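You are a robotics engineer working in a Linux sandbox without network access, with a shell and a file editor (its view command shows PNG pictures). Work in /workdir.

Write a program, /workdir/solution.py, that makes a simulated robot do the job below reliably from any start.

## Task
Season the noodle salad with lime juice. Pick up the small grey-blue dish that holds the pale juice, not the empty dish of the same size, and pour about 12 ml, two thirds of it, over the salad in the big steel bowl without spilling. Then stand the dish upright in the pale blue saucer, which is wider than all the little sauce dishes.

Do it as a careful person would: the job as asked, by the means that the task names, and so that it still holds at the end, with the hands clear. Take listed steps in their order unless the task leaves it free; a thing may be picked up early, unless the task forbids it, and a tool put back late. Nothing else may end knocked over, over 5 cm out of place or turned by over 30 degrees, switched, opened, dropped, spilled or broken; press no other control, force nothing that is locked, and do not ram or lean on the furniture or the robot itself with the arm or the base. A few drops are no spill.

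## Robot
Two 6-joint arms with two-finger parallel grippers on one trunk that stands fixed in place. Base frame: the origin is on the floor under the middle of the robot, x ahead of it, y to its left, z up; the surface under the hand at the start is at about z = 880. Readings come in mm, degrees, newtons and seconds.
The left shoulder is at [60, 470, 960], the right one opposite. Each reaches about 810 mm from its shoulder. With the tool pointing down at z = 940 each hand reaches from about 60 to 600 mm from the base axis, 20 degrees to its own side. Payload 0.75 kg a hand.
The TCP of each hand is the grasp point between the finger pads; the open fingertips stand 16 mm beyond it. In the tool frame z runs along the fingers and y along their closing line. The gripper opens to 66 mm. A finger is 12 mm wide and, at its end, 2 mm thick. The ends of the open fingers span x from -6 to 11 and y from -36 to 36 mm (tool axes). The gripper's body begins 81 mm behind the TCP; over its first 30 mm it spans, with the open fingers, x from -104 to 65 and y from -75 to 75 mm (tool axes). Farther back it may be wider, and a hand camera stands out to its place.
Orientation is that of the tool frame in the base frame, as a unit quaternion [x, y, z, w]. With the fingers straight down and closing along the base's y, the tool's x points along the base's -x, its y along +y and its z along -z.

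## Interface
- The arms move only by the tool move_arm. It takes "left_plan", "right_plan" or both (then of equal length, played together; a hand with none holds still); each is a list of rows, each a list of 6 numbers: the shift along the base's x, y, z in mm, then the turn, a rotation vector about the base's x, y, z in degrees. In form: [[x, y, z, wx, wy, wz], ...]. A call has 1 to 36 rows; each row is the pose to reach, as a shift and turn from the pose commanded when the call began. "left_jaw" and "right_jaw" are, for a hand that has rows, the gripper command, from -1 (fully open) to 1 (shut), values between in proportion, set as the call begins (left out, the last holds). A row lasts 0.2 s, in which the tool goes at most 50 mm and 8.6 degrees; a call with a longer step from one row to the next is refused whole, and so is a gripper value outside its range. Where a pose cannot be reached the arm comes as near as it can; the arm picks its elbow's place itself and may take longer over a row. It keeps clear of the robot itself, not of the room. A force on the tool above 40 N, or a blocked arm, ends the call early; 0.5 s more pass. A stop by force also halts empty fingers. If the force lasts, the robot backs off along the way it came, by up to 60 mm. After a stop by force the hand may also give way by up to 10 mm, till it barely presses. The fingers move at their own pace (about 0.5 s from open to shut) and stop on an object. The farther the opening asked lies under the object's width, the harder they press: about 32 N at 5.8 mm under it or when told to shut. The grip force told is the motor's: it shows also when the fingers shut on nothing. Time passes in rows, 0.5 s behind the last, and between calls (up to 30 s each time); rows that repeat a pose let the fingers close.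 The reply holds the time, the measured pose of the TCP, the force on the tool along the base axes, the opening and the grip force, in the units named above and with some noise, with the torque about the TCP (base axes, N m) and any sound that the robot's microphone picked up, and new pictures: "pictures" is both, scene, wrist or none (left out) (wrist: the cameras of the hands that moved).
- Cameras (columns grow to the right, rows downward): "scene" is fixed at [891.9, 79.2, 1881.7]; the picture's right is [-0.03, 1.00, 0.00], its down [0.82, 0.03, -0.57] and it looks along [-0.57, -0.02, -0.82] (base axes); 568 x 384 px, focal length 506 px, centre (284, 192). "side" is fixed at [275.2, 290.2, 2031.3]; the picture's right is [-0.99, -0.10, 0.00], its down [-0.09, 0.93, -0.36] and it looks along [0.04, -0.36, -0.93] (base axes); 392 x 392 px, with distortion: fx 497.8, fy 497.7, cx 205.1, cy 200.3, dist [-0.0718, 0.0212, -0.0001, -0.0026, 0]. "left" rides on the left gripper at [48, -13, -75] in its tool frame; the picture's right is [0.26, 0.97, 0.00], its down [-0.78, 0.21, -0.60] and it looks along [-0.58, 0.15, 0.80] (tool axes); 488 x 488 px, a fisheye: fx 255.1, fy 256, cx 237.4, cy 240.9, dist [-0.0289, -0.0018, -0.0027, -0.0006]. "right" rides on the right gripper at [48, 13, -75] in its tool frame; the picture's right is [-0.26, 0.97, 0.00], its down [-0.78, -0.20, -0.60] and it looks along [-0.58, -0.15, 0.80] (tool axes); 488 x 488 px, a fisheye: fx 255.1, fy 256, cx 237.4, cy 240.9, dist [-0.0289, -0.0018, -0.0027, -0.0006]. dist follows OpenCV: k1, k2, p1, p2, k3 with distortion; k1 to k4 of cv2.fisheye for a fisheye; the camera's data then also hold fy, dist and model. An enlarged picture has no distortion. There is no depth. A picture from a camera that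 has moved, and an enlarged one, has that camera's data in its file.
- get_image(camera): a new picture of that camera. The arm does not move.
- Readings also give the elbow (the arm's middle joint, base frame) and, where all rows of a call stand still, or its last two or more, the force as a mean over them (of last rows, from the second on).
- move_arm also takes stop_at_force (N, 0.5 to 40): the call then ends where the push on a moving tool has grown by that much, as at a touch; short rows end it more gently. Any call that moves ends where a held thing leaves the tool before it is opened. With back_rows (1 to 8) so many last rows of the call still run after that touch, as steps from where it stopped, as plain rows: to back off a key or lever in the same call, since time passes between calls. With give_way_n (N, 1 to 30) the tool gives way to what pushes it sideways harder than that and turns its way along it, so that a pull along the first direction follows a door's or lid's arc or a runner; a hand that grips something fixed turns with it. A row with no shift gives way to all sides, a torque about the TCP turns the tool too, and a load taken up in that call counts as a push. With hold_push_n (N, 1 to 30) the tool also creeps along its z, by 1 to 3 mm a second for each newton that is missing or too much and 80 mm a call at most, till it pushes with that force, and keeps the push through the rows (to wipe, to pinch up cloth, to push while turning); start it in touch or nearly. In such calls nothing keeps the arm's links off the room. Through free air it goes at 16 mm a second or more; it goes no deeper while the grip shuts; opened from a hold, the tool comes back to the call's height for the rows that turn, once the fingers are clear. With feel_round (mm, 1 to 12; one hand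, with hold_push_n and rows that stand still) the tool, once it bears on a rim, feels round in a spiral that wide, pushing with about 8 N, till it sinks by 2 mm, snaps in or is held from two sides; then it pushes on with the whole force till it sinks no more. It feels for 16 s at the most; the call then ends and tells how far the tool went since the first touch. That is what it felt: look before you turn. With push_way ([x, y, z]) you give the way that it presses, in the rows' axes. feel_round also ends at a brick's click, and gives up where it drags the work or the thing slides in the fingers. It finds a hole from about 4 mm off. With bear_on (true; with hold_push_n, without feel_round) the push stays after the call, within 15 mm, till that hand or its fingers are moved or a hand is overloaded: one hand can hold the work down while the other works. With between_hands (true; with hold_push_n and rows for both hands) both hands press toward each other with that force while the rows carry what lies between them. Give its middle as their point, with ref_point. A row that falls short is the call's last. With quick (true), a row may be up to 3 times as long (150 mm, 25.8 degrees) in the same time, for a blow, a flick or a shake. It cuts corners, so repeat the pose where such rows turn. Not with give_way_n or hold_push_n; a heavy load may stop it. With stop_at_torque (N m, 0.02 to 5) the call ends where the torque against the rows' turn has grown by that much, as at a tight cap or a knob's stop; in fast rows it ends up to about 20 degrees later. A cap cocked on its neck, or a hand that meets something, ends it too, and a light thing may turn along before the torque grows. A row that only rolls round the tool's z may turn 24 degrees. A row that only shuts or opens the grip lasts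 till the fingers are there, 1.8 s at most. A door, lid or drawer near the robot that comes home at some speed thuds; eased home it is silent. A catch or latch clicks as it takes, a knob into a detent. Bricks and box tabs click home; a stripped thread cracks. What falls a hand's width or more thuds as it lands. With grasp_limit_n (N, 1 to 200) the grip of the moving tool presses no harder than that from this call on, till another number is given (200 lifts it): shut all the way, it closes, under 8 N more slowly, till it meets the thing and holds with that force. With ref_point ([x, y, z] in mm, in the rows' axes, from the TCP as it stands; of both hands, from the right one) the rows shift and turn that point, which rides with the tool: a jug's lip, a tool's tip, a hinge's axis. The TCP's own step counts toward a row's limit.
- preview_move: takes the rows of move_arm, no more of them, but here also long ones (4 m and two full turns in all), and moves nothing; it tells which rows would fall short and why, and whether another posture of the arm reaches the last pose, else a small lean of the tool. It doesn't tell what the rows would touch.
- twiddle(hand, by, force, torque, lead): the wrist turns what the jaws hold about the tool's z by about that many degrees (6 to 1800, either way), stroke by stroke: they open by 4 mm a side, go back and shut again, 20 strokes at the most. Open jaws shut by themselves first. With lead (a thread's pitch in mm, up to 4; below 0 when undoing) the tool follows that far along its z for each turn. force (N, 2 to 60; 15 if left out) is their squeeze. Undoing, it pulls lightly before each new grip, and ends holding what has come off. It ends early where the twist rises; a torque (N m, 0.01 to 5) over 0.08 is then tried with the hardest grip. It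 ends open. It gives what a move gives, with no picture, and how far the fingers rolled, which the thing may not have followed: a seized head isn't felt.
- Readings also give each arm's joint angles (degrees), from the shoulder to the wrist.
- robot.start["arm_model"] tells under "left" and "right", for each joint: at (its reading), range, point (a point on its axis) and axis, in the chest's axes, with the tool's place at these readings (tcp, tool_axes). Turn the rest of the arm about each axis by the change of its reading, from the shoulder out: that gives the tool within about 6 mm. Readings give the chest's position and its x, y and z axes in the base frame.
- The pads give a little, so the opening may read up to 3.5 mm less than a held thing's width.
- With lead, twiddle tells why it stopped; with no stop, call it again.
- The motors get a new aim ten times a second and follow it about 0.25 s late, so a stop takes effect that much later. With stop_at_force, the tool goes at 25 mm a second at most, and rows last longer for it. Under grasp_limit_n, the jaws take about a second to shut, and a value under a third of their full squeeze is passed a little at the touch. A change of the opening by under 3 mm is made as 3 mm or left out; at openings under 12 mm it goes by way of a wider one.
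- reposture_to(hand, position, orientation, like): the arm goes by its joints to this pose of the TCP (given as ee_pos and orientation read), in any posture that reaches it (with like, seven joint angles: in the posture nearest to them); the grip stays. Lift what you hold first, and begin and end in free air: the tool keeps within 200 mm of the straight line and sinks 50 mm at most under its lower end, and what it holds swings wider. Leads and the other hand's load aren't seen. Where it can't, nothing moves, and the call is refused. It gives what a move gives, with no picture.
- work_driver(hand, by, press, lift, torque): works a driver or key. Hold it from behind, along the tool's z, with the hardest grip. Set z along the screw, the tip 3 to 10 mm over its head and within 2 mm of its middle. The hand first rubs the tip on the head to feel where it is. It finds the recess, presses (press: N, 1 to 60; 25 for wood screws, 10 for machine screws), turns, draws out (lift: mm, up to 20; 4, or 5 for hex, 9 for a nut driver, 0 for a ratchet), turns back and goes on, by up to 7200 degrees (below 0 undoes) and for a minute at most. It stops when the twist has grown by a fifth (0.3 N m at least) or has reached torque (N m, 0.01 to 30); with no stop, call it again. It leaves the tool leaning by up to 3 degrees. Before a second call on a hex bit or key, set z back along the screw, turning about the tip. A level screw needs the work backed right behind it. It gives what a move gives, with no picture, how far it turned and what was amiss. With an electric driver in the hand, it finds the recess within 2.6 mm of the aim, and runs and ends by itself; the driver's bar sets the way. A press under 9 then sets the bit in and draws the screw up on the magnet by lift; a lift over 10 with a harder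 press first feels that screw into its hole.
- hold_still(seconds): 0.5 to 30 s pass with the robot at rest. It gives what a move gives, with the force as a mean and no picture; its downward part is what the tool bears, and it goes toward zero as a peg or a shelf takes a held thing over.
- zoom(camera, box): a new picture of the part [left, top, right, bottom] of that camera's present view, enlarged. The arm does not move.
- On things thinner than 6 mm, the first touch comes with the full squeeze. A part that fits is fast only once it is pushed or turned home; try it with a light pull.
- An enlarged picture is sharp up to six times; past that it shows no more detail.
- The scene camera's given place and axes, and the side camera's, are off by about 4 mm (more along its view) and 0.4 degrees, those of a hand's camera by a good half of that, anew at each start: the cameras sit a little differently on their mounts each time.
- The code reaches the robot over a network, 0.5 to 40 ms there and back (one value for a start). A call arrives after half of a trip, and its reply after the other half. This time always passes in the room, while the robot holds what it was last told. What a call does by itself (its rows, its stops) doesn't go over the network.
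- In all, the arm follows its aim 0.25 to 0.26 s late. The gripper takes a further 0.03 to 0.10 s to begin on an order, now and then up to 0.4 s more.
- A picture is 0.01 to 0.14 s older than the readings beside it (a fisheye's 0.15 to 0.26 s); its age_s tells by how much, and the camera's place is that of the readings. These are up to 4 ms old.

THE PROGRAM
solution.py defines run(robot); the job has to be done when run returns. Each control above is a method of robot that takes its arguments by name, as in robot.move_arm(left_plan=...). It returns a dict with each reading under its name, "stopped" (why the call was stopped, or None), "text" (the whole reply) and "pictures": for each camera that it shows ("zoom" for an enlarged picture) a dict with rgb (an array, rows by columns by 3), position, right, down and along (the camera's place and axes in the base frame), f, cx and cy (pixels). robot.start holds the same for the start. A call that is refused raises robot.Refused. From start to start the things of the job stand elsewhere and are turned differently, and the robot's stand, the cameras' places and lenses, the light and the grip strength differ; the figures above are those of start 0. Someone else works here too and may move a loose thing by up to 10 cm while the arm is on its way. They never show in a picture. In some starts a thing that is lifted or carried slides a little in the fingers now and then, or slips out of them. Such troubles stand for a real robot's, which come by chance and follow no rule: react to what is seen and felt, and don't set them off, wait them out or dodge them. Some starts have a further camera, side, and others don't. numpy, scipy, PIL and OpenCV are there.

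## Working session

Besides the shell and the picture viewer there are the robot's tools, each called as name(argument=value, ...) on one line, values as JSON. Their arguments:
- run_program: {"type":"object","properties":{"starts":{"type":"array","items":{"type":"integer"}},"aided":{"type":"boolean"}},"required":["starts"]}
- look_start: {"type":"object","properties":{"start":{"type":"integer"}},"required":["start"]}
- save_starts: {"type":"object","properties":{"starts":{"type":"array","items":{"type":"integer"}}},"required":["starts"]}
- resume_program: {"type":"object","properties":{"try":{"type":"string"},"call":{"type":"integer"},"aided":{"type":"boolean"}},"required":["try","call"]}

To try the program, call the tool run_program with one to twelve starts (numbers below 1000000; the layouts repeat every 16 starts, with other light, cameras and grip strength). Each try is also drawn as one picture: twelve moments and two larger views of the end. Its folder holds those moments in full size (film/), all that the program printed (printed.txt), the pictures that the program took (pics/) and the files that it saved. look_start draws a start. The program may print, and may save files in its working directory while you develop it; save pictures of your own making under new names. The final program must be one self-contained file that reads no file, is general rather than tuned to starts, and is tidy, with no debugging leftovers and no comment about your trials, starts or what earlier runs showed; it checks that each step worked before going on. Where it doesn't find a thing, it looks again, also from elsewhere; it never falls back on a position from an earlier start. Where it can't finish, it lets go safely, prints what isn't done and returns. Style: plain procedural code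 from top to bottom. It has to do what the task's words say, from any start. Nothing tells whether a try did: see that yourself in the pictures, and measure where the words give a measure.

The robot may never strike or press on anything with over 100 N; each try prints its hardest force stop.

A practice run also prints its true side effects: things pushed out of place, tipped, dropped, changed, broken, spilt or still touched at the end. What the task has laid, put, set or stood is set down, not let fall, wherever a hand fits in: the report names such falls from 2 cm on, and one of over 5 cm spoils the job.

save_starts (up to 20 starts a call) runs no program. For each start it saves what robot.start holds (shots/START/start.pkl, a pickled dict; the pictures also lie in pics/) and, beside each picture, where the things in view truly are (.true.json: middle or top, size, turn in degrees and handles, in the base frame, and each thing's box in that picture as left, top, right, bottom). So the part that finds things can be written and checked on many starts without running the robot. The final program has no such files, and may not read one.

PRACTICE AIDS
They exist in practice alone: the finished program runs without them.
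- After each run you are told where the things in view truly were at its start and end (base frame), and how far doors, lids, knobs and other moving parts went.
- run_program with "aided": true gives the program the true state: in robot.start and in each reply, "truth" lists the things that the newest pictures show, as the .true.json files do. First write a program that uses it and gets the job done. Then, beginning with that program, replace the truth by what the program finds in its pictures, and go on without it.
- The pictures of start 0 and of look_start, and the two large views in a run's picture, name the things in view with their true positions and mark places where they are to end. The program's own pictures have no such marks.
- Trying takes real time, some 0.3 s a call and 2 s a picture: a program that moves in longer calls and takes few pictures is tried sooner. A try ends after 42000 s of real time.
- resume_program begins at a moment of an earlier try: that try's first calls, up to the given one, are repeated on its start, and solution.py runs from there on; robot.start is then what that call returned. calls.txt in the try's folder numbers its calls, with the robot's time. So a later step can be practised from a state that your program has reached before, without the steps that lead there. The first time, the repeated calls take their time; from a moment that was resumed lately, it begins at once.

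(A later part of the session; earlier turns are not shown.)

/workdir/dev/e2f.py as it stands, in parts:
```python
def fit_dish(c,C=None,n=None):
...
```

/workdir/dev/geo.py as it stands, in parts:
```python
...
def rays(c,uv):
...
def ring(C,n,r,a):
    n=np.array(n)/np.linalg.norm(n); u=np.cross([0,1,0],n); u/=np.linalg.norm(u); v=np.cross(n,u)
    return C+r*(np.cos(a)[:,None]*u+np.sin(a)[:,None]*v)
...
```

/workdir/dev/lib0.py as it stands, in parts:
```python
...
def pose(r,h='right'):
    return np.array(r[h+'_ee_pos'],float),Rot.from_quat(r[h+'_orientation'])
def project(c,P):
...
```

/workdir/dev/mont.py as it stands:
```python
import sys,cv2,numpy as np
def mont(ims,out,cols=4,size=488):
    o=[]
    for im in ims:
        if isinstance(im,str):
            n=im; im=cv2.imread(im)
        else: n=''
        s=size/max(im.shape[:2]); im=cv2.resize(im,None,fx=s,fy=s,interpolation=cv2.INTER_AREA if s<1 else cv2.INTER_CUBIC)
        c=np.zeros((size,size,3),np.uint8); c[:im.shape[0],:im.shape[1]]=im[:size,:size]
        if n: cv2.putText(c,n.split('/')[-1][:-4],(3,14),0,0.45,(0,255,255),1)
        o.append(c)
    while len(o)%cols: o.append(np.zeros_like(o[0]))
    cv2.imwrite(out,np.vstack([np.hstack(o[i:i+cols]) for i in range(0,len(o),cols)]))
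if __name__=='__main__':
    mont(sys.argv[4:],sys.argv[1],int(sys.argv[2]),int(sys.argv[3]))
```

run_program(starts=[0,1,2,6,10,13,27,28], aided=true)

```text
start 0: the program ran to its end; ended at 20 s after 23 calls; force stops 0; side effects: none; picture: runs/007_start0/film.png
truly, at the start (base frame, mm): grey-blue dish of lime juice middle [340.0, -212.0, 893.0], turned 140.0 degrees; big steel salad bowl middle [360.0, 20.0, 929.0], turned -90.0 degrees; saucer top [555.0, -269.0, 884.0], turned -90.0 degrees; slice of tomato middle [307.0, -58.0, 926.0], turned -90.0 degrees; crumb of minced pork middle [372.0, -62.0, 914.0], turned -87.0 degrees; crumb of minced pork middle [361.0, -57.0, 911.0], turned -86.0 degrees; strip of chilli middle [369.0, -59.0, 909.0], turned -73.0 degrees; crumb of minced pork middle [352.0, -54.0, 910.0], turned -90.0 degrees; slice of tomato middle [313.0, -32.0, 914.0], turned -92.0 degrees; strip of chilli middle [285.0, -26.0, 918.0], turned -78.0 degrees; pinch of chopped herbs middle [328.0, -43.0, 903.0], turned -90.0 degrees; pinch of chopped herbs middle [366.0, -46.0, 903.0], turned -90.0 degrees; crumb of minced pork middle [382.0, -43.0, 911.0], turned -90.0 degrees; slice of tomato middle [335.0, -21.0, 917.0], turned -91.0 degrees; pinch of chopped herbs middle [304.0, -24.0, 903.0], turned -90.0 degrees; pinch of chopped herbs middle [345.0, -20.0, 903.0], turned -91.0 degrees
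truly, at the end (base frame, mm): grey-blue dish of lime juice middle [340.0, -212.0, 893.0], turned 140.0 degrees; big steel salad bowl middle [360.0, 20.0, 929.0], turned -90.0 degrees; saucer top [555.0, -269.0, 884.0], turned -90.0 degrees; pale blue saucer middle [555.0, -269.0, 891.0], turned -90.0 degrees; sliver of onion middle [570.0, -264.0, 885.0], turned -90.0 degrees; strip of chilli middle [683.0, -268.0, 896.0], turned -88.0 degrees; lilac dish of chilli strips middle [684.0, -278.0, 890.0], turned -90.0 degrees; strip of chilli middle [690.0, -271.0, 895.0], turned -89.0 degrees; strip of chilli middle [707.0, -287.0, 899.0], turned -91.0 degrees; strip of chilli middle [707.0, -283.0, 901.0], turned -90.0 degrees; half onion middle [634.0, -165.0, 895.0], turned -90.0 degrees; half onion middle [626.0, -74.0, 895.0], turned -90.0 degrees; steel spoon middle [784.0, -240.0, 926.0], turned -117.0 degrees; crumb of minced pork middle [372.0, -62.0, 914.0], turned -87.0 degrees; dish of roasted peanuts middle [826.0, -315.0, 892.0], turned -90.0 degrees; red cutting mat middle [630.0, -64.0, 881.0], turned -92.0 degrees

start 1: the program ran to its end; ended at 23 s after 23 calls; force stops 0; side effects: none; picture: runs/007_start1/film.png
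truly, at the start (base frame, mm): grey-blue dish of lime juice middle [329.0, -220.0, 893.0], turned -17.0 degrees; big steel salad bowl middle [360.0, 170.0, 929.0], turned -90.0 degrees; saucer top [555.0, -119.0, 884.0], turned -90.0 degrees; slice of tomato middle [307.0, 92.0, 926.0], turned -90.0 degrees; slice of tomato middle [357.0, 242.0, 915.0], turned -88.0 degrees; slice of tomato middle [350.0, 234.0, 919.0], turned -88.0 degrees; strip of chilli middle [391.0, 238.0, 917.0], turned -85.0 degrees; pinch of chopped herbs middle [352.0, 237.0, 903.0], turned -90.0 degrees; strip of chilli middle [347.0, 219.0, 916.0], turned -74.0 degrees; strip of chilli middle [397.0, 233.0, 916.0], turned -82.0 degrees; strip of chilli middle [381.0, 224.0, 919.0], turned -81.0 degrees; pinch of chopped herbs middle [314.0, 227.0, 910.0], turned -89.0 degrees; crumb of minced pork middle [372.0, 88.0, 914.0], turned -87.0 degrees; crumb of minced pork middle [361.0, 93.0, 911.0], turned -86.0 degrees; crumb of minced pork middle [352.0, 96.0, 910.0], turned -90.0 degrees; slice of tomato middle [388.0, 228.0, 911.0], turned -93.0 degrees
truly, at the end (base frame, mm): grey-blue dish of lime juice middle [329.0, -220.0, 893.0], turned -17.0 degrees; big steel salad bowl middle [360.0, 170.0, 929.0], turned -90.0 degrees; saucer top [555.0, -119.0, 884.0], turned -90.0 degrees; pale blue saucer middle [555.0, -119.0, 891.0], turned -90.0 degrees; sliver of onion middle [570.0, -114.0, 885.0], turned -90.0 degrees; strip of chilli middle [683.0, -118.0, 896.0], turned -88.0 degrees; lilac dish of chilli strips middle [684.0, -128.0, 890.0], turned -90.0 degrees; strip of chilli middle [690.0, -121.0, 895.0], turned -89.0 degrees; strip of chilli middle [707.0, -137.0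, 899.0], turned -91.0 degrees; strip of chilli middle [707.0, -133.0, 901.0], turned -90.0 degrees; half onion middle [634.0, -15.0, 895.0], turned -90.0 degrees; steel spoon middle [784.0, -90.0, 926.0], turned -117.0 degrees; dish of roasted peanuts middle [826.0, -165.0, 892.0], turned -90.0 degrees; half onion middle [626.0, 76.0, 895.0], turned -90.0 degrees; blue-rimmed bowl of dressing middle [801.0, -51.0, 908.0], turned -90.0 degrees; red cutting mat middle [630.0, 86.0, 881.0], turned -92.0 degrees

start 2: the program ran to its end; ended at 20 s after 23 calls; force stops 0; side effects: none; picture: runs/007_start2/film.png
truly, at the start (base frame, mm): grey-blue dish of lime juice middle [396.0, -143.0, 893.0], turned -139.0 degrees; big steel salad bowl middle [410.0, 70.0, 929.0], turned -90.0 degrees; saucer top [605.0, -219.0, 884.0], turned -90.0 degrees; slice of tomato middle [357.0, -8.0, 926.0], turned -90.0 degrees; strip of chilli middle [335.0, 24.0, 918.0], turned -78.0 degrees; slice of tomato middle [363.0, 18.0, 914.0], turned -92.0 degrees; pinch of chopped herbs middle [378.0, 7.0, 903.0], turned -90.0 degrees; slice of tomato middle [385.0, 29.0, 917.0], turned -91.0 degrees; pinch of chopped herbs middle [354.0, 26.0, 903.0], turned -90.0 degrees; strip of chilli middle [419.0, -9.0, 909.0], turned -73.0 degrees; slice of tomato middle [335.0, 74.0, 921.0], turned -80.0 degrees; pinch of chopped herbs middle [333.0, 60.0, 917.0], turned -88.0 degrees; pinch of chopped herbs middle [416.0, 4.0, 903.0], turned -90.0 degrees; slice of tomato middle [344.0, 75.0, 916.0], turned -90.0 degrees; pinch of chopped herbs middle [395.0, 30.0, 903.0], turned -91.0 degrees; pinch of chopped herbs middle [374.0, 50.0, 903.0], turned -90.0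 degrees
truly, at the end (base frame, mm): grey-blue dish of lime juice middle [396.0, -143.0, 893.0], turned -139.0 degrees; big steel salad bowl middle [410.0, 70.0, 929.0], turned -90.0 degrees; saucer top [605.0, -219.0, 884.0], turned -90.0 degrees; pale blue saucer middle [605.0, -219.0, 891.0], turned -90.0 degrees; sliver of onion middle [620.0, -215.0, 885.0], turned -90.0 degrees; strip of chilli middle [733.0, -218.0, 896.0], turned -88.0 degrees; lilac dish of chilli strips middle [734.0, -228.0, 890.0], turned -90.0 degrees; strip of chilli middle [740.0, -221.0, 895.0], turned -89.0 degrees; strip of chilli middle [757.0, -237.0, 899.0], turned -91.0 degrees; strip of chilli middle [757.0, -233.0, 901.0], turned -90.0 degrees; half onion middle [684.0, -115.0, 895.0], turned -90.0 degrees; half onion middle [676.0, -24.0, 895.0], turned -90.0 degrees; steel spoon middle [834.0, -190.0, 926.0], turned -117.0 degrees; red cutting mat middle [680.0, -14.0, 881.0], turned -92.0 degrees; dish of roasted peanuts middle [876.0, -265.0, 892.0], turned -90.0 degrees; strip of chilli middle [419.0, -9.0, 909.0], turned -73.0 degrees

start 6: the program ran to its end; ended at 22 s after 23 calls; force stops 0; side effects: none; picture: runs/007_start6/film.png
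truly, at the start (base frame, mm): grey-blue dish of lime juice middle [321.0, -335.0, 893.0], turned -172.0 degrees; big steel salad bowl middle [360.0, 20.0, 929.0], turned -90.0 degrees; saucer top [555.0, -269.0, 884.0], turned -90.0 degrees; slice of tomato middle [307.0, -58.0, 926.0], turned -90.0 degrees; crumb of minced pork middle [372.0, -62.0, 914.0], turned -87.0 degrees; crumb of minced pork middle [361.0, -57.0, 911.0], turned -86.0 degrees; crumb of minced pork middle [352.0, -54.0, 910.0], turned -90.0 degrees; strip of chilli middle [369.0, -59.0, 909.0], turned -73.0 degrees; slice of tomato middle [313.0, -32.0, 914.0], turned -92.0 degrees; strip of chilli middle [285.0, -26.0, 918.0], turned -78.0 degrees; pinch of chopped herbs middle [328.0, -43.0, 903.0], turned -90.0 degrees; pinch of chopped herbs middle [366.0, -46.0, 903.0], turned -90.0 degrees; crumb of minced pork middle [382.0, -43.0, 911.0], turned -90.0 degrees; slice of tomato middle [335.0, -21.0, 917.0], turned -91.0 degrees; pinch of chopped herbs middle [304.0, -24.0, 903.0], turned -90.0 degrees; pinch of chopped herbs middle [345.0, -20.0, 903.0], turned -91.0 degrees
truly, at the end (base frame, mm): grey-blue dish of lime juice middle [321.0, -335.0, 893.0], turned -172.0 degrees; big steel salad bowl middle [360.0, 20.0, 929.0], turned -90.0 degrees; saucer top [555.0, -269.0, 884.0], turned -90.0 degrees; pale blue saucer middle [555.0, -269.0, 891.0], turned -90.0 degrees; sliver of onion middle [570.0, -264.0, 885.0], turned -90.0 degrees; strip of chilli middle [683.0, -268.0, 896.0], turned -88.0 degrees; lilac dish of chilli strips middle [684.0, -278.0, 890.0], turned -90.0 degrees; strip of chilli middle [690.0, -271.0, 895.0], turned -89.0 degrees; strip of chilli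 middle [707.0, -287.0, 899.0], turned -91.0 degrees; strip of chilli middle [707.0, -283.0, 901.0], turned -90.0 degrees; half onion middle [634.0, -165.0, 895.0], turned -90.0 degrees; half onion middle [626.0, -74.0, 895.0], turned -90.0 degrees; crumb of minced pork middle [372.0, -62.0, 914.0], turned -87.0 degrees; steel spoon middle [784.0, -240.0, 926.0], turned -117.0 degrees; strip of chilli middle [369.0, -59.0, 909.0], turned -73.0 degrees; red cutting mat middle [630.0, -64.0, 881.0], turned -92.0 degrees

start 10: the program ran to its end; ended at 19 s after 23 calls; force stops 0; side effects: none; picture: runs/007_start10/film.png
truly, at the start (base frame, mm): grey-blue dish of lime juice middle [286.0, -82.0, 893.0], turned 154.0 degrees; big steel salad bowl middle [360.0, 120.0, 929.0], turned -90.0 degrees; saucer top [555.0, -169.0, 884.0], turned -90.0 degrees; slice of tomato middle [307.0, 42.0, 926.0], turned -90.0 degrees; crumb of minced pork middle [372.0, 38.0, 914.0], turned -87.0 degrees; crumb of minced pork middle [361.0, 43.0, 911.0], turned -86.0 degrees; strip of chilli middle [369.0, 41.0, 909.0], turned -73.0 degrees; crumb of minced pork middle [352.0, 46.0, 910.0], turned -90.0 degrees; slice of tomato middle [313.0, 68.0, 914.0], turned -92.0 degrees; slice of tomato middle [357.0, 192.0, 915.0], turned -88.0 degrees; strip of chilli middle [285.0, 74.0, 918.0], turned -78.0 degrees; pinch of chopped herbs middle [328.0, 57.0, 903.0], turned -90.0 degrees; slice of tomato middle [350.0, 184.0, 919.0], turned -88.0 degrees; crumb of minced pork middle [382.0, 57.0, 911.0], turned -90.0 degrees; pinch of chopped herbs middle [366.0, 54.0, 903.0], turned -90.0 degrees; strip of chilli middle [391.0, 188.0, 917.0], turned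 -85.0 degrees
truly, at the end (base frame, mm): grey-blue dish of lime juice middle [286.0, -82.0, 893.0], turned 154.0 degrees; big steel salad bowl middle [360.0, 120.0, 929.0], turned -90.0 degrees; saucer top [555.0, -169.0, 884.0], turned -90.0 degrees; pale blue saucer middle [555.0, -169.0, 891.0], turned -90.0 degrees; sliver of onion middle [570.0, -164.0, 885.0], turned -90.0 degrees; strip of chilli middle [683.0, -168.0, 896.0], turned -88.0 degrees; lilac dish of chilli strips middle [684.0, -177.0, 890.0], turned -90.0 degrees; strip of chilli middle [690.0, -170.0, 895.0], turned -89.0 degrees; strip of chilli middle [707.0, -187.0, 899.0], turned -91.0 degrees; strip of chilli middle [707.0, -183.0, 901.0], turned -90.0 degrees; half onion middle [634.0, -65.0, 895.0], turned -90.0 degrees; steel spoon middle [784.0, -140.0, 926.0], turned -117.0 degrees; half onion middle [626.0, 26.0, 895.0], turned -90.0 degrees; top drawer middle [439.0, -65.0, 764.0], slid to 0.0 (shut 0.0, open 475.0); dish of roasted peanuts middle [826.0, -215.0, 892.0], turned -90.0 degrees; blue-rimmed bowl of dressing middle [801.0, -100.0, 908.0], turned -90.0 degrees
truly, parts that move: top drawer slides from 0 (shut) to 475 (open) mm: 0 at the start, 0 to 0 on the way, 0 at the end

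start 13: the program ran to its end; ended at 21 s after 23 calls; force stops 0; side effects: none; picture: runs/007_start13/film.png
truly, at the start (base frame, mm): grey-blue dish of lime juice middle [432.0, -116.0, 893.0], turned 44.0 degrees; big steel salad bowl middle [360.0, 120.0, 929.0], turned -90.0 degrees; saucer top [555.0, -169.0, 884.0], turned -90.0 degrees; slice of tomato middle [307.0, 42.0, 926.0], turned -90.0 degrees; strip of chilli middle [285.0, 74.0, 918.0], turned -78.0 degrees; crumb of minced pork middle [372.0, 38.0, 914.0], turned -87.0 degrees; slice of tomato middle [313.0, 68.0, 914.0], turned -92.0 degrees; strip of chilli middle [369.0, 41.0, 909.0], turned -73.0 degrees; pinch of chopped herbs middle [328.0, 57.0, 903.0], turned -90.0 degrees; slice of tomato middle [335.0, 79.0, 917.0], turned -91.0 degrees; pinch of chopped herbs middle [366.0, 54.0, 903.0], turned -90.0 degrees; pinch of chopped herbs middle [304.0, 76.0, 903.0], turned -90.0 degrees; pinch of chopped herbs middle [345.0, 80.0, 903.0], turned -91.0 degrees; strip of chilli middle [370.0, 86.0, 913.0], turned -83.0 degrees; slice of tomato middle [285.0, 124.0, 921.0], turned -80.0 degrees; pinch of chopped herbs middle [283.0, 110.0, 917.0], turned -88.0 degrees
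truly, at the end (base frame, mm): grey-blue dish of lime juice middle [432.0, -116.0, 893.0], turned 44.0 degrees; big steel salad bowl middle [360.0, 120.0, 929.0], turned -90.0 degrees; saucer top [555.0, -169.0, 884.0], turned -90.0 degrees; pale blue saucer middle [555.0, -169.0, 891.0], turned -90.0 degrees; sliver of onion middle [570.0, -164.0, 885.0], turned -90.0 degrees; strip of chilli middle [683.0, -168.0, 896.0], turned -88.0 degrees; lilac dish of chilli strips middle [684.0, -178.0, 890.0], turned -90.0 degrees; strip of chilli middle [690.0, -171.0, 895.0], turned -89.0 degrees; strip of chilli middle [707.0, -187.0, 899.0], turned -91.0 degrees; strip of chilli middle [707.0, -183.0, 901.0], turned -90.0 degrees; half onion middle [634.0, -65.0, 895.0], turned -90.0 degrees; half onion middle [626.0, 26.0, 895.0], turned -90.0 degrees; steel spoon middle [784.0, -140.0, 926.0], turned -117.0 degrees; dish of roasted peanuts middle [826.0, -215.0, 892.0], turned -90.0 degrees; blue-rimmed bowl of dressing middle [801.0, -101.0, 908.0], turned -90.0 degrees; red cutting mat middle [630.0, 36.0, 881.0], turned -92.0 degrees

start 27: the program ran to its end; ended at 21 s after 23 calls; force stops 0; side effects: none; picture: runs/007_start27/film.png
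truly, at the start (base frame, mm): grey-blue dish of lime juice middle [482.0, -290.0, 893.0], turned 88.0 degrees; big steel salad bowl middle [410.0, 20.0, 929.0], turned -90.0 degrees; saucer top [605.0, -269.0, 884.0], turned -90.0 degrees; slice of tomato middle [357.0, -58.0, 926.0], turned -90.0 degrees; crumb of minced pork middle [422.0, -62.0, 914.0], turned -87.0 degrees; strip of chilli middle [335.0, -26.0, 918.0], turned -78.0 degrees; slice of tomato middle [363.0, -32.0, 914.0], turned -92.0 degrees; strip of chilli middle [419.0, -59.0, 909.0], turned -73.0 degrees; pinch of chopped herbs middle [378.0, -43.0, 903.0], turned -90.0 degrees; slice of tomato middle [385.0, -21.0, 917.0], turned -91.0 degrees; pinch of chopped herbs middle [416.0, -46.0, 903.0], turned -90.0 degrees; pinch of chopped herbs middle [354.0, -24.0, 903.0], turned -90.0 degrees; pinch of chopped herbs middle [395.0, -20.0, 903.0], turned -91.0 degrees; strip of chilli middle [420.0, -14.0, 913.0], turned -83.0 degrees; pinch of chopped herbs middle [452.0, -38.0, 903.0], turned -90.0 degrees; pinch of chopped herbs middle [333.0, 10.0, 917.0], turned -88.0 degrees
truly, at the end (base frame, mm): grey-blue dish of lime juice middle [482.0, -290.0, 893.0], turned 88.0 degrees; big steel salad bowl middle [410.0, 20.0, 929.0], turned -90.0 degrees; saucer top [605.0, -269.0, 884.0], turned -90.0 degrees; pale blue saucer middle [605.0, -269.0, 891.0], turned -90.0 degrees; sliver of onion middle [620.0, -265.0, 885.0], turned -90.0 degrees; strip of chilli middle [733.0, -268.0, 896.0], turned -88.0 degrees; lilac dish of chilli strips middle [734.0, -278.0, 890.0], turned -90.0 degrees; strip of chilli middle [740.0, -271.0, 895.0], turned -89.0 degrees; strip of chilli middle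 [757.0, -287.0, 899.0], turned -91.0 degrees; strip of chilli middle [757.0, -283.0, 901.0], turned -90.0 degrees; half onion middle [684.0, -165.0, 895.0], turned -90.0 degrees; half onion middle [676.0, -74.0, 895.0], turned -90.0 degrees; crumb of minced pork middle [422.0, -62.0, 914.0], turned -87.0 degrees; strip of chilli middle [419.0, -59.0, 909.0], turned -73.0 degrees; steel spoon middle [834.0, -240.0, 926.0], turned -117.0 degrees; red cutting mat middle [680.0, -64.0, 881.0], turned -92.0 degrees

start 28: the program ran to its end; ended at 20 s after 23 calls; force stops 0; side effects: none; picture: runs/007_start28/film.png
truly, at the start (base frame, mm): grey-blue dish of lime juice middle [464.0, -142.0, 893.0], turned 178.0 degrees; big steel salad bowl middle [410.0, 70.0, 929.0], turned -90.0 degrees; saucer top [605.0, -219.0, 884.0], turned -90.0 degrees; slice of tomato middle [357.0, -8.0, 926.0], turned -90.0 degrees; strip of chilli middle [335.0, 24.0, 918.0], turned -78.0 degrees; slice of tomato middle [363.0, 18.0, 914.0], turned -92.0 degrees; crumb of minced pork middle [422.0, -12.0, 914.0], turned -87.0 degrees; crumb of minced pork middle [411.0, -7.0, 911.0], turned -86.0 degrees; strip of chilli middle [419.0, -9.0, 909.0], turned -73.0 degrees; pinch of chopped herbs middle [378.0, 7.0, 903.0], turned -90.0 degrees; slice of tomato middle [385.0, 29.0, 917.0], turned -91.0 degrees; pinch of chopped herbs middle [354.0, 26.0, 903.0], turned -90.0 degrees; pinch of chopped herbs middle [416.0, 4.0, 903.0], turned -90.0 degrees; pinch of chopped herbs middle [395.0, 30.0, 903.0], turned -91.0 degrees; strip of chilli middle [420.0, 36.0, 913.0], turned -83.0 degrees; slice of tomato middle [335.0, 74.0, 921.0], turned -80.0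 degrees
truly, at the end (base frame, mm): grey-blue dish of lime juice middle [464.0, -142.0, 893.0], turned 178.0 degrees; big steel salad bowl middle [410.0, 70.0, 929.0], turned -90.0 degrees; saucer top [605.0, -219.0, 884.0], turned -90.0 degrees; pale blue saucer middle [605.0, -219.0, 891.0], turned -90.0 degrees; sliver of onion middle [620.0, -214.0, 885.0], turned -90.0 degrees; strip of chilli middle [733.0, -218.0, 896.0], turned -88.0 degrees; lilac dish of chilli strips middle [734.0, -227.0, 890.0], turned -90.0 degrees; strip of chilli middle [740.0, -220.0, 895.0], turned -89.0 degrees; strip of chilli middle [757.0, -237.0, 899.0], turned -91.0 degrees; strip of chilli middle [757.0, -233.0, 901.0], turned -90.0 degrees; half onion middle [684.0, -115.0, 895.0], turned -90.0 degrees; half onion middle [676.0, -24.0, 895.0], turned -90.0 degrees; steel spoon middle [834.0, -190.0, 926.0], turned -117.0 degrees; crumb of minced pork middle [422.0, -12.0, 914.0], turned -87.0 degrees; red cutting mat middle [680.0, -14.0, 881.0], turned -92.0 degrees; dish of roasted peanuts middle [876.0, -265.0, 892.0], turned -90.0 degrees
```

```bash
cd /workdir
cd dev; cat > v5.py <<'E'
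from geo import *
import glob
np.set_printoptions(suppress=True,linewidth=200,precision=2)
o=[]
for s in (0,1,2,6,10,13,27,28):
    L=dict(pickle.load(open(f'/workdir/runs/007_start{s}/log.pkl','rb')))
    if s in (0,1): print('\n'.join(L['note']))
    E=np.array([t[4] for t in L['trace']]); T=L['trace']
    lag=np.array([t[3] for t in T]); way=np.array([t[2] for t in T])
    print(s,'rms',np.sqrt((E**2).mean(0)),'lag+',np.array([lag[way[:,j]>0,j].mean() for j in range(6)]),'lag-',np.array([lag[way[:,j]<0,j].mean() for j in range(6)]))
    if s in (1,2,10,27):
        for t in ('cal','tip-33','far_z','near_z30','bowl','saucer_z'):
            o.append(list(L[t]['pictures'].values())[0]['rgb'][...,::-1])
mont(o,'m.png',6,310)
E
python3 v5.py; cat ../runs/007_start*/printed.txt
```

```text
move [ 380. -215. 1070.] err [-0.2 -0.5 -5.4 -0.3  0.6  0. ] F [-12.8, -10.9, -7.7] w 66.0 t 2.9 
move [ 358.3 -290.5 1003. ] err [-2.  -1.4 -2.3 -0.   0.3 -0.3] F [13.9, 5.1, 3.3] w 21.3 t 5.3 
move [ 329.1 -278.5  957.2] err [-1.8 -1.3 -0.3 -0.1  0.2 -0.2] F [12.5, 4.2, 1.1] w 21.3 t 8.0 
move [ 330.3 -269.5  933.9] err [-1.4  0.   1.5  0.2 -0.4  0.1] F [1.4, -1.1, 6.6] w 21.3 t 9.8 
move [ 328.9 -269.5 1025.4] err [-1.7 -1.4 -3.9 -0.6  0.6 -0. ] F [-0.1, 0.2, -9.8] w 21.3 t 11.8 
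move [ 306.2  -67.9 1023.6] err [-0.8 -0.3 -7.9 -1.3  0.   0.3] F [-7.6, -13.5, -5.7] w 2.6 t 14.9 
move [ 509.9 -352.1 1023.6] err [ 0.1 -0.3 -3.  -0.4  0.1  0.1] F [-15.0, -2.8, -6.0] w 2.6 t 19.7 
0 rms [0.15 0.41 0.44 0.34 0.2  0.16] lag+ [ 0.16  0.72 -0.34  0.29  0.19  0.08] lag- [-0.13 -0.71 -0.99  0.15  0.03 -0.27]
move [ 380.  -65. 1070.] err [ 0.5 -0.5 -5.7 -0.5  0.3  0. ] F [-9.2, -10.9, -4.9] w 66.0 t 3.0 
move [ 347.9 -298.4 1003. ] err [-1.2 -2.3  0.9  0.6  0.1 -0.1] F [12.8, 5.9, 1.6] w 21.7 t 6.7 
move [ 322.8 -280.5  962.4] err [-1.3 -2.7  1.4  0.2  0.3 -0.4] F [10.9, 1.9, 0.1] w 21.7 t 9.1 
move [ 324.8 -269.7  939.9] err [-1.7 -2.3 -1.   0.1  0.2 -0. ] F [1.6, -0.4, 6.5] w 21.7 t 10.9 
move [ 323.1 -272.  1028.9] err [-3.   0.5  1.   0.2  0.3  0.6] F [1.0, 2.1, -9.6] w 21.7 t 12.9 
move [ 316.2   76.7 1023.6] err [ -1.3  -0.9 -12.   -1.   -0.3  -0.2] F [-10.7, -24.0, -6.9] w 3.2 t 17.7 
move [ 530.1 -210.2 1023.6] err [-1.3 -0.5 -7.2 -0.9  0.3 -0.4] F [-16.2, -8.2, -5.9] w 3.2 t 22.6 
1 rms [0.42 0.33 1.11 0.62 0.68 0.54] lag+ [ 0.48  1.27 -0.14 -0.15  0.66  0.32] lag- [ 0.08 -0.29 -1.89 -0.11 -0.66  0.11]
2 rms [0.3  0.11 0.88 0.54 0.39 0.35] lag+ [ 0.34  0.96 -0.51 -0.13  0.44  0.25] lag- [ 0.2  -0.77 -1.63 -0.11 -0.1   0.18]
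6 rms [0.44 0.38 0.54 0.49 0.32 0.45] lag+ [ 0.26  0.81 -0.25  0.06  0.23 -0.02] lag- [-0.02 -0.57 -1.21 -0.05 -0.14 -0.15]
10 rms [0.21 0.47 0.7  0.52 0.42 0.53] lag+ [-0.2   1.08 -0.47  0.64  0.63 -0.66] lag- [-0.15 -0.38 -1.34  0.68 -0.1  -0.61]
13 rms [0.45 0.07 1.06 0.84 0.37 0.54] lag+ [ 0.39  1.   -1.12 -0.41  0.68 -0.06] lag- [ 0.1  -1.05 -1.66  0.03  0.12  0.21]
27 rms [0.29 0.37 0.58 0.65 0.23 0.44] lag+ [ 0.32  0.46 -0.47  0.23  0.34 -0.28] lag- [-0.22 -1.71 -1.21 -0.12  0.09 -0.17]
28 rms [0.33 0.23 1.17 0.77 0.39 0.62] lag+ [ 0.26  1.13 -1.41 -0.14  0.61 -0.43] lag- [-0.   -1.34 -1.72 -0.05  0.59  0.15]
```

View /workdir/dev/m.png

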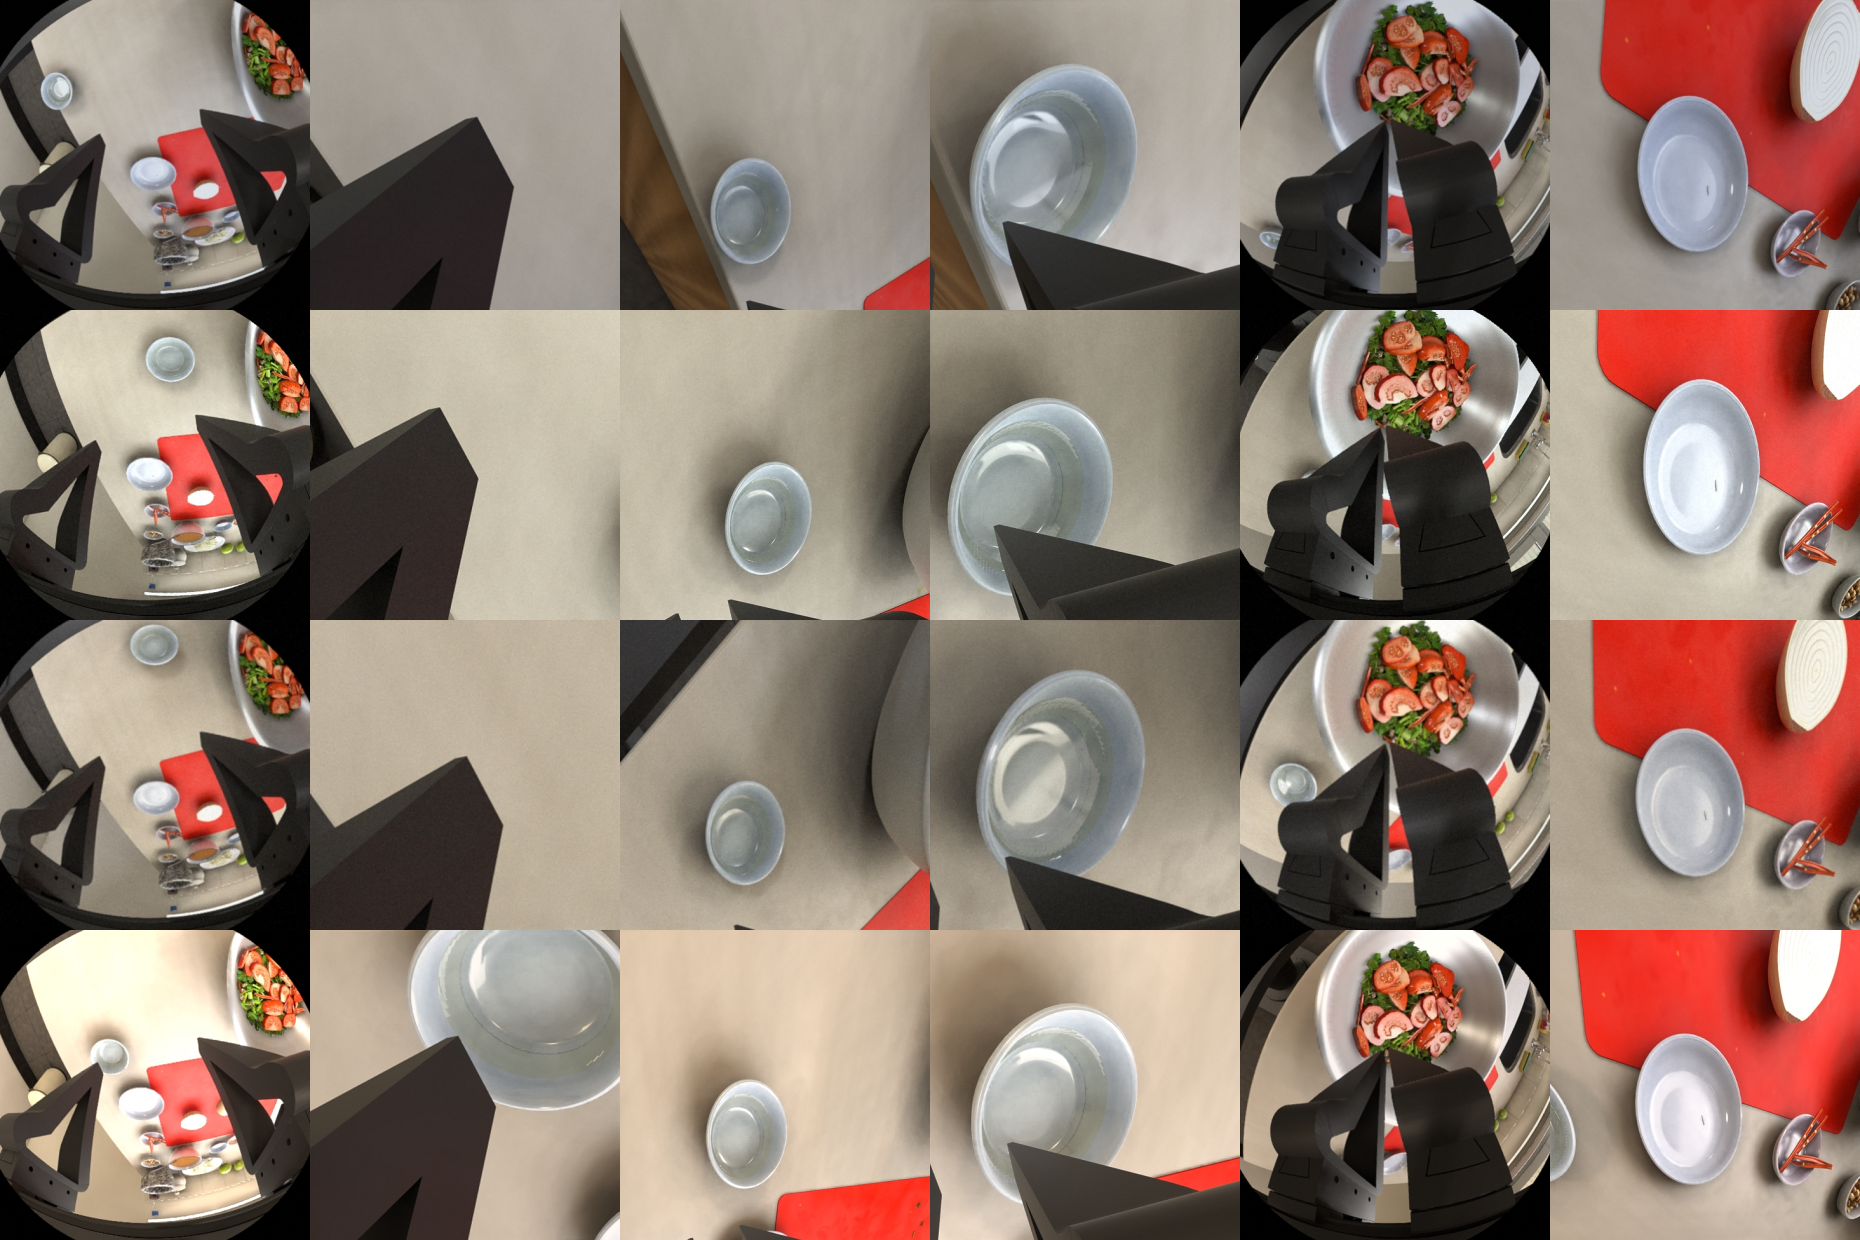

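```bash
cd /workdir/dev; cat >> geo.py <<'E'
def toolcam(c,r):
    p,R=pose(r); d=dict(c); d['position']=R.inv().apply(c['position']-p)
    for k in('right','down','along'): d[k]=R.inv().apply(c[k])
    return d
def load(run,s):
    return pickle.load(open(f'/workdir/runs/{run}_start{s}/log.pkl','rb'))
def pic(r): return list(r['pictures'].values())[0]
S7=(0,1,2,6,10,13,27,28)
np.set_printoptions(suppress=True,linewidth=200,precision=2)
E
cat > v6.py <<'E'
from geo import *
o=[]
for s in S7:
    L=dict(load('007',s)); out=[]
    for t in ('tip-33','tip33'):
        c=toolcam(pic(L[t]),L[t]['state']); g=cv2.GaussianBlur(c['rgb'].max(2),(0,0),1.5)
        th=cv2.threshold(g,0,255,cv2.THRESH_OTSU)[0]
        m=(g<th).astype(np.uint8); cs=cv2.findContours(m,cv2.RETR_EXTERNAL,cv2.CHAIN_APPROX_NONE)[0]; k=max(cs,key=cv2.contourArea)
        P=cv2.approxPolyDP(k,2.5,True)[:,0]; P=P[(P.min(1)>3)&(P.max(1)<484)]
        v=rays(c,P); X=c['position']+v*((16-c['position'][2])/v[:,2])[:,None]
        out.append([tuple(x[:2].round(1).tolist()) for x in X])
        im=c['rgb'][...,::-1].copy()
        for q in P: cv2.circle(im,tuple(q),5,(0,255,0),-1)
        if s in (0,1,2,13): o.append(im)
    print(s,c['position'],c['along'],L[t]['state']['right_grip_width'],out)
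mont(o,'m.png',8,220)
E
python3 v6.py
```

```text
0 [ 47.46  12.15 -75.3 ] [-0.58 -0.15  0.8 ] 66.0 [[(7.0, -34.2), (7.0, -36.2), (-2.9, -34.2)], [(7.2, 33.2), (5.7, 33.0), (-2.8, 32.9), (7.0, 35.2)]]
1 [ 47.45  13.   -74.92] [-0.58 -0.15  0.8 ] 66.0 [[(6.1, -32.6), (6.2, -34.4), (1.6, -52.2), (-3.6, -32.5)], [(6.3, 33.4), (-3.7, 33.2), (6.2, 35.3)]]
2 [ 47.45  12.19 -75.32] [-0.58 -0.15  0.8 ] 66.0 [[(-0.3, -35.4), (9.5, -35.4), (9.6, -36.9), (7.3, -47.4)], [(9.6, 30.2), (-0.4, 30.1), (-2.4, 30.8), (-3.2, 30.8), (-4.0, 31.4), (9.7, 31.5)]]
6 [ 47.3   12.31 -75.08] [-0.58 -0.15  0.8 ] 66.0 [[(6.3, -36.0), (6.2, -38.3), (-3.8, -36.0)], [(6.5, 32.0), (-3.7, 31.9), (-5.4, 32.5), (-6.3, 32.5), (-7.0, 33.0), (6.4, 34.0)]]
10 [ 47.38  11.95 -75.2 ] [-0.58 -0.15  0.8 ] 66.0 [[(4.3, -34.9), (4.3, -36.5), (-0.8, -54.9), (-5.7, -34.9)], [(4.5, 32.0), (-5.7, 31.9), (4.5, 33.8)]]
13 [ 47.73  12.98 -75.29] [-0.58 -0.15  0.8 ] 66.0 [[(6.8, -31.4), (6.8, -32.8), (1.8, -52.3), (-2.4, -31.4)], [(6.6, 31.0), (-2.8, 30.8), (6.6, 32.7)]]
27 [ 47.98  12.94 -75.4 ] [-0.58 -0.15  0.8 ] 66.0 [[(8.1, -34.1), (8.2, -35.8), (-1.6, -34.0)], [(8.3, 32.1), (-1.8, 31.9), (8.3, 33.6)]]
28 [ 48.18  12.64 -75.18] [-0.58 -0.15  0.8 ] 66.1 [[(8.8, -33.3), (8.8, -35.2), (4.3, -53.7), (-1.7, -33.2)], [(9.3, 37.2), (8.2, 37.0), (-2.0, 37.1), (-2.7, 37.6), (9.2, 39.2)]]
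```

View /workdir/dev/m.png

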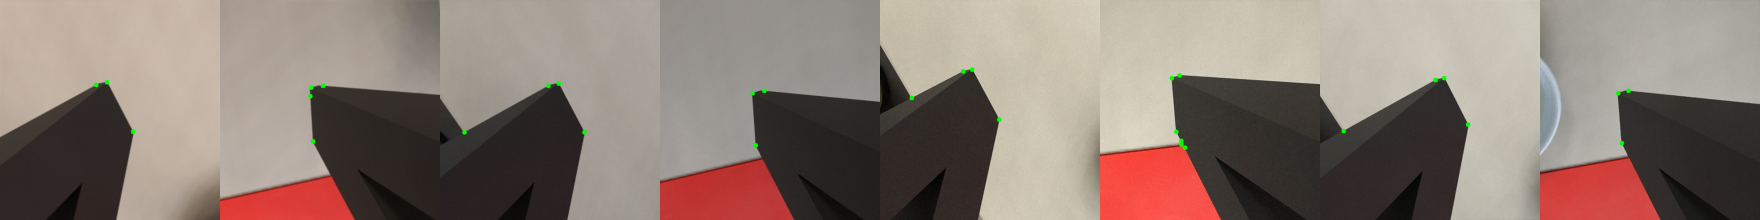

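```bash
cd /workdir
cd dev; cat > v7.py <<'E'
from geo import *
exec(open('e2f.py').read())
import io,contextlib
o=[]
for s,t in ((0,'near_z55'),(1,'near_z55'),(2,'near_z55'),(6,'near_z30'),(10,'near_z55'),(13,'near_z55'),(27,'near_z30'),(28,'near_z55')):
    L=dict(load('007',s))
    with contextlib.redirect_stdout(io.StringIO()):
        C,n=fit_dish(pic(L['far_z'])); c=pic(L[t]); C,n=fit_dish(c,C,n); C,n=fit_dish(c,C,n)
    print(s,C,np.degrees(n[:2]))
    a=np.arange(720)*2*np.pi/720; rr=np.arange(38,18,-1/6.)
    uv=np.array([project(c,ring(C,n,r,a)) for r in rr]).astype(np.float32)
    im=cv2.remap(c['rgb'][...,::-1],uv[...,0],uv[...,1],cv2.INTER_LINEAR)
    f=cv2.GaussianBlur(im.astype(np.float32),(0,0),1)+1; bg=np.log(f[...,0]/f[...,1]); bg-=np.median(bg[:20])
    im=np.clip((im.astype(float)-60)*1.6,0,255).astype(np.uint8)
    im[30,::6]=(0,0,255)
    o.append(np.hstack([im,cv2.applyColorMap(np.clip((bg+0.08)/0.3*255,0,255).astype(np.uint8),cv2.COLORMAP_TURBO)]))
cv2.imwrite('m.png',np.vstack(o))
E
python3 v7.py
```

```text
0 [ 335.89 -219.28  897.72] [-1.31  3.55]
1 [ 329.29 -220.74  906.46] [-2.61 -0.41]
2 [ 401.6  -136.23  912.66] [-2.08 -6.02]
6 [ 320.59 -335.92  910.17] [ 1.77 -1.82]
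10 [283.7  -80.13 906.78] [-4.3   0.54]
13 [ 436.76 -114.05  905.46] [ 0.85 -2.15]
27 [ 479.99 -292.51  903.85] [ 1.44 -0.21]
28 [ 461.66 -144.69  919.03] [ 1.75 -3.02]
```

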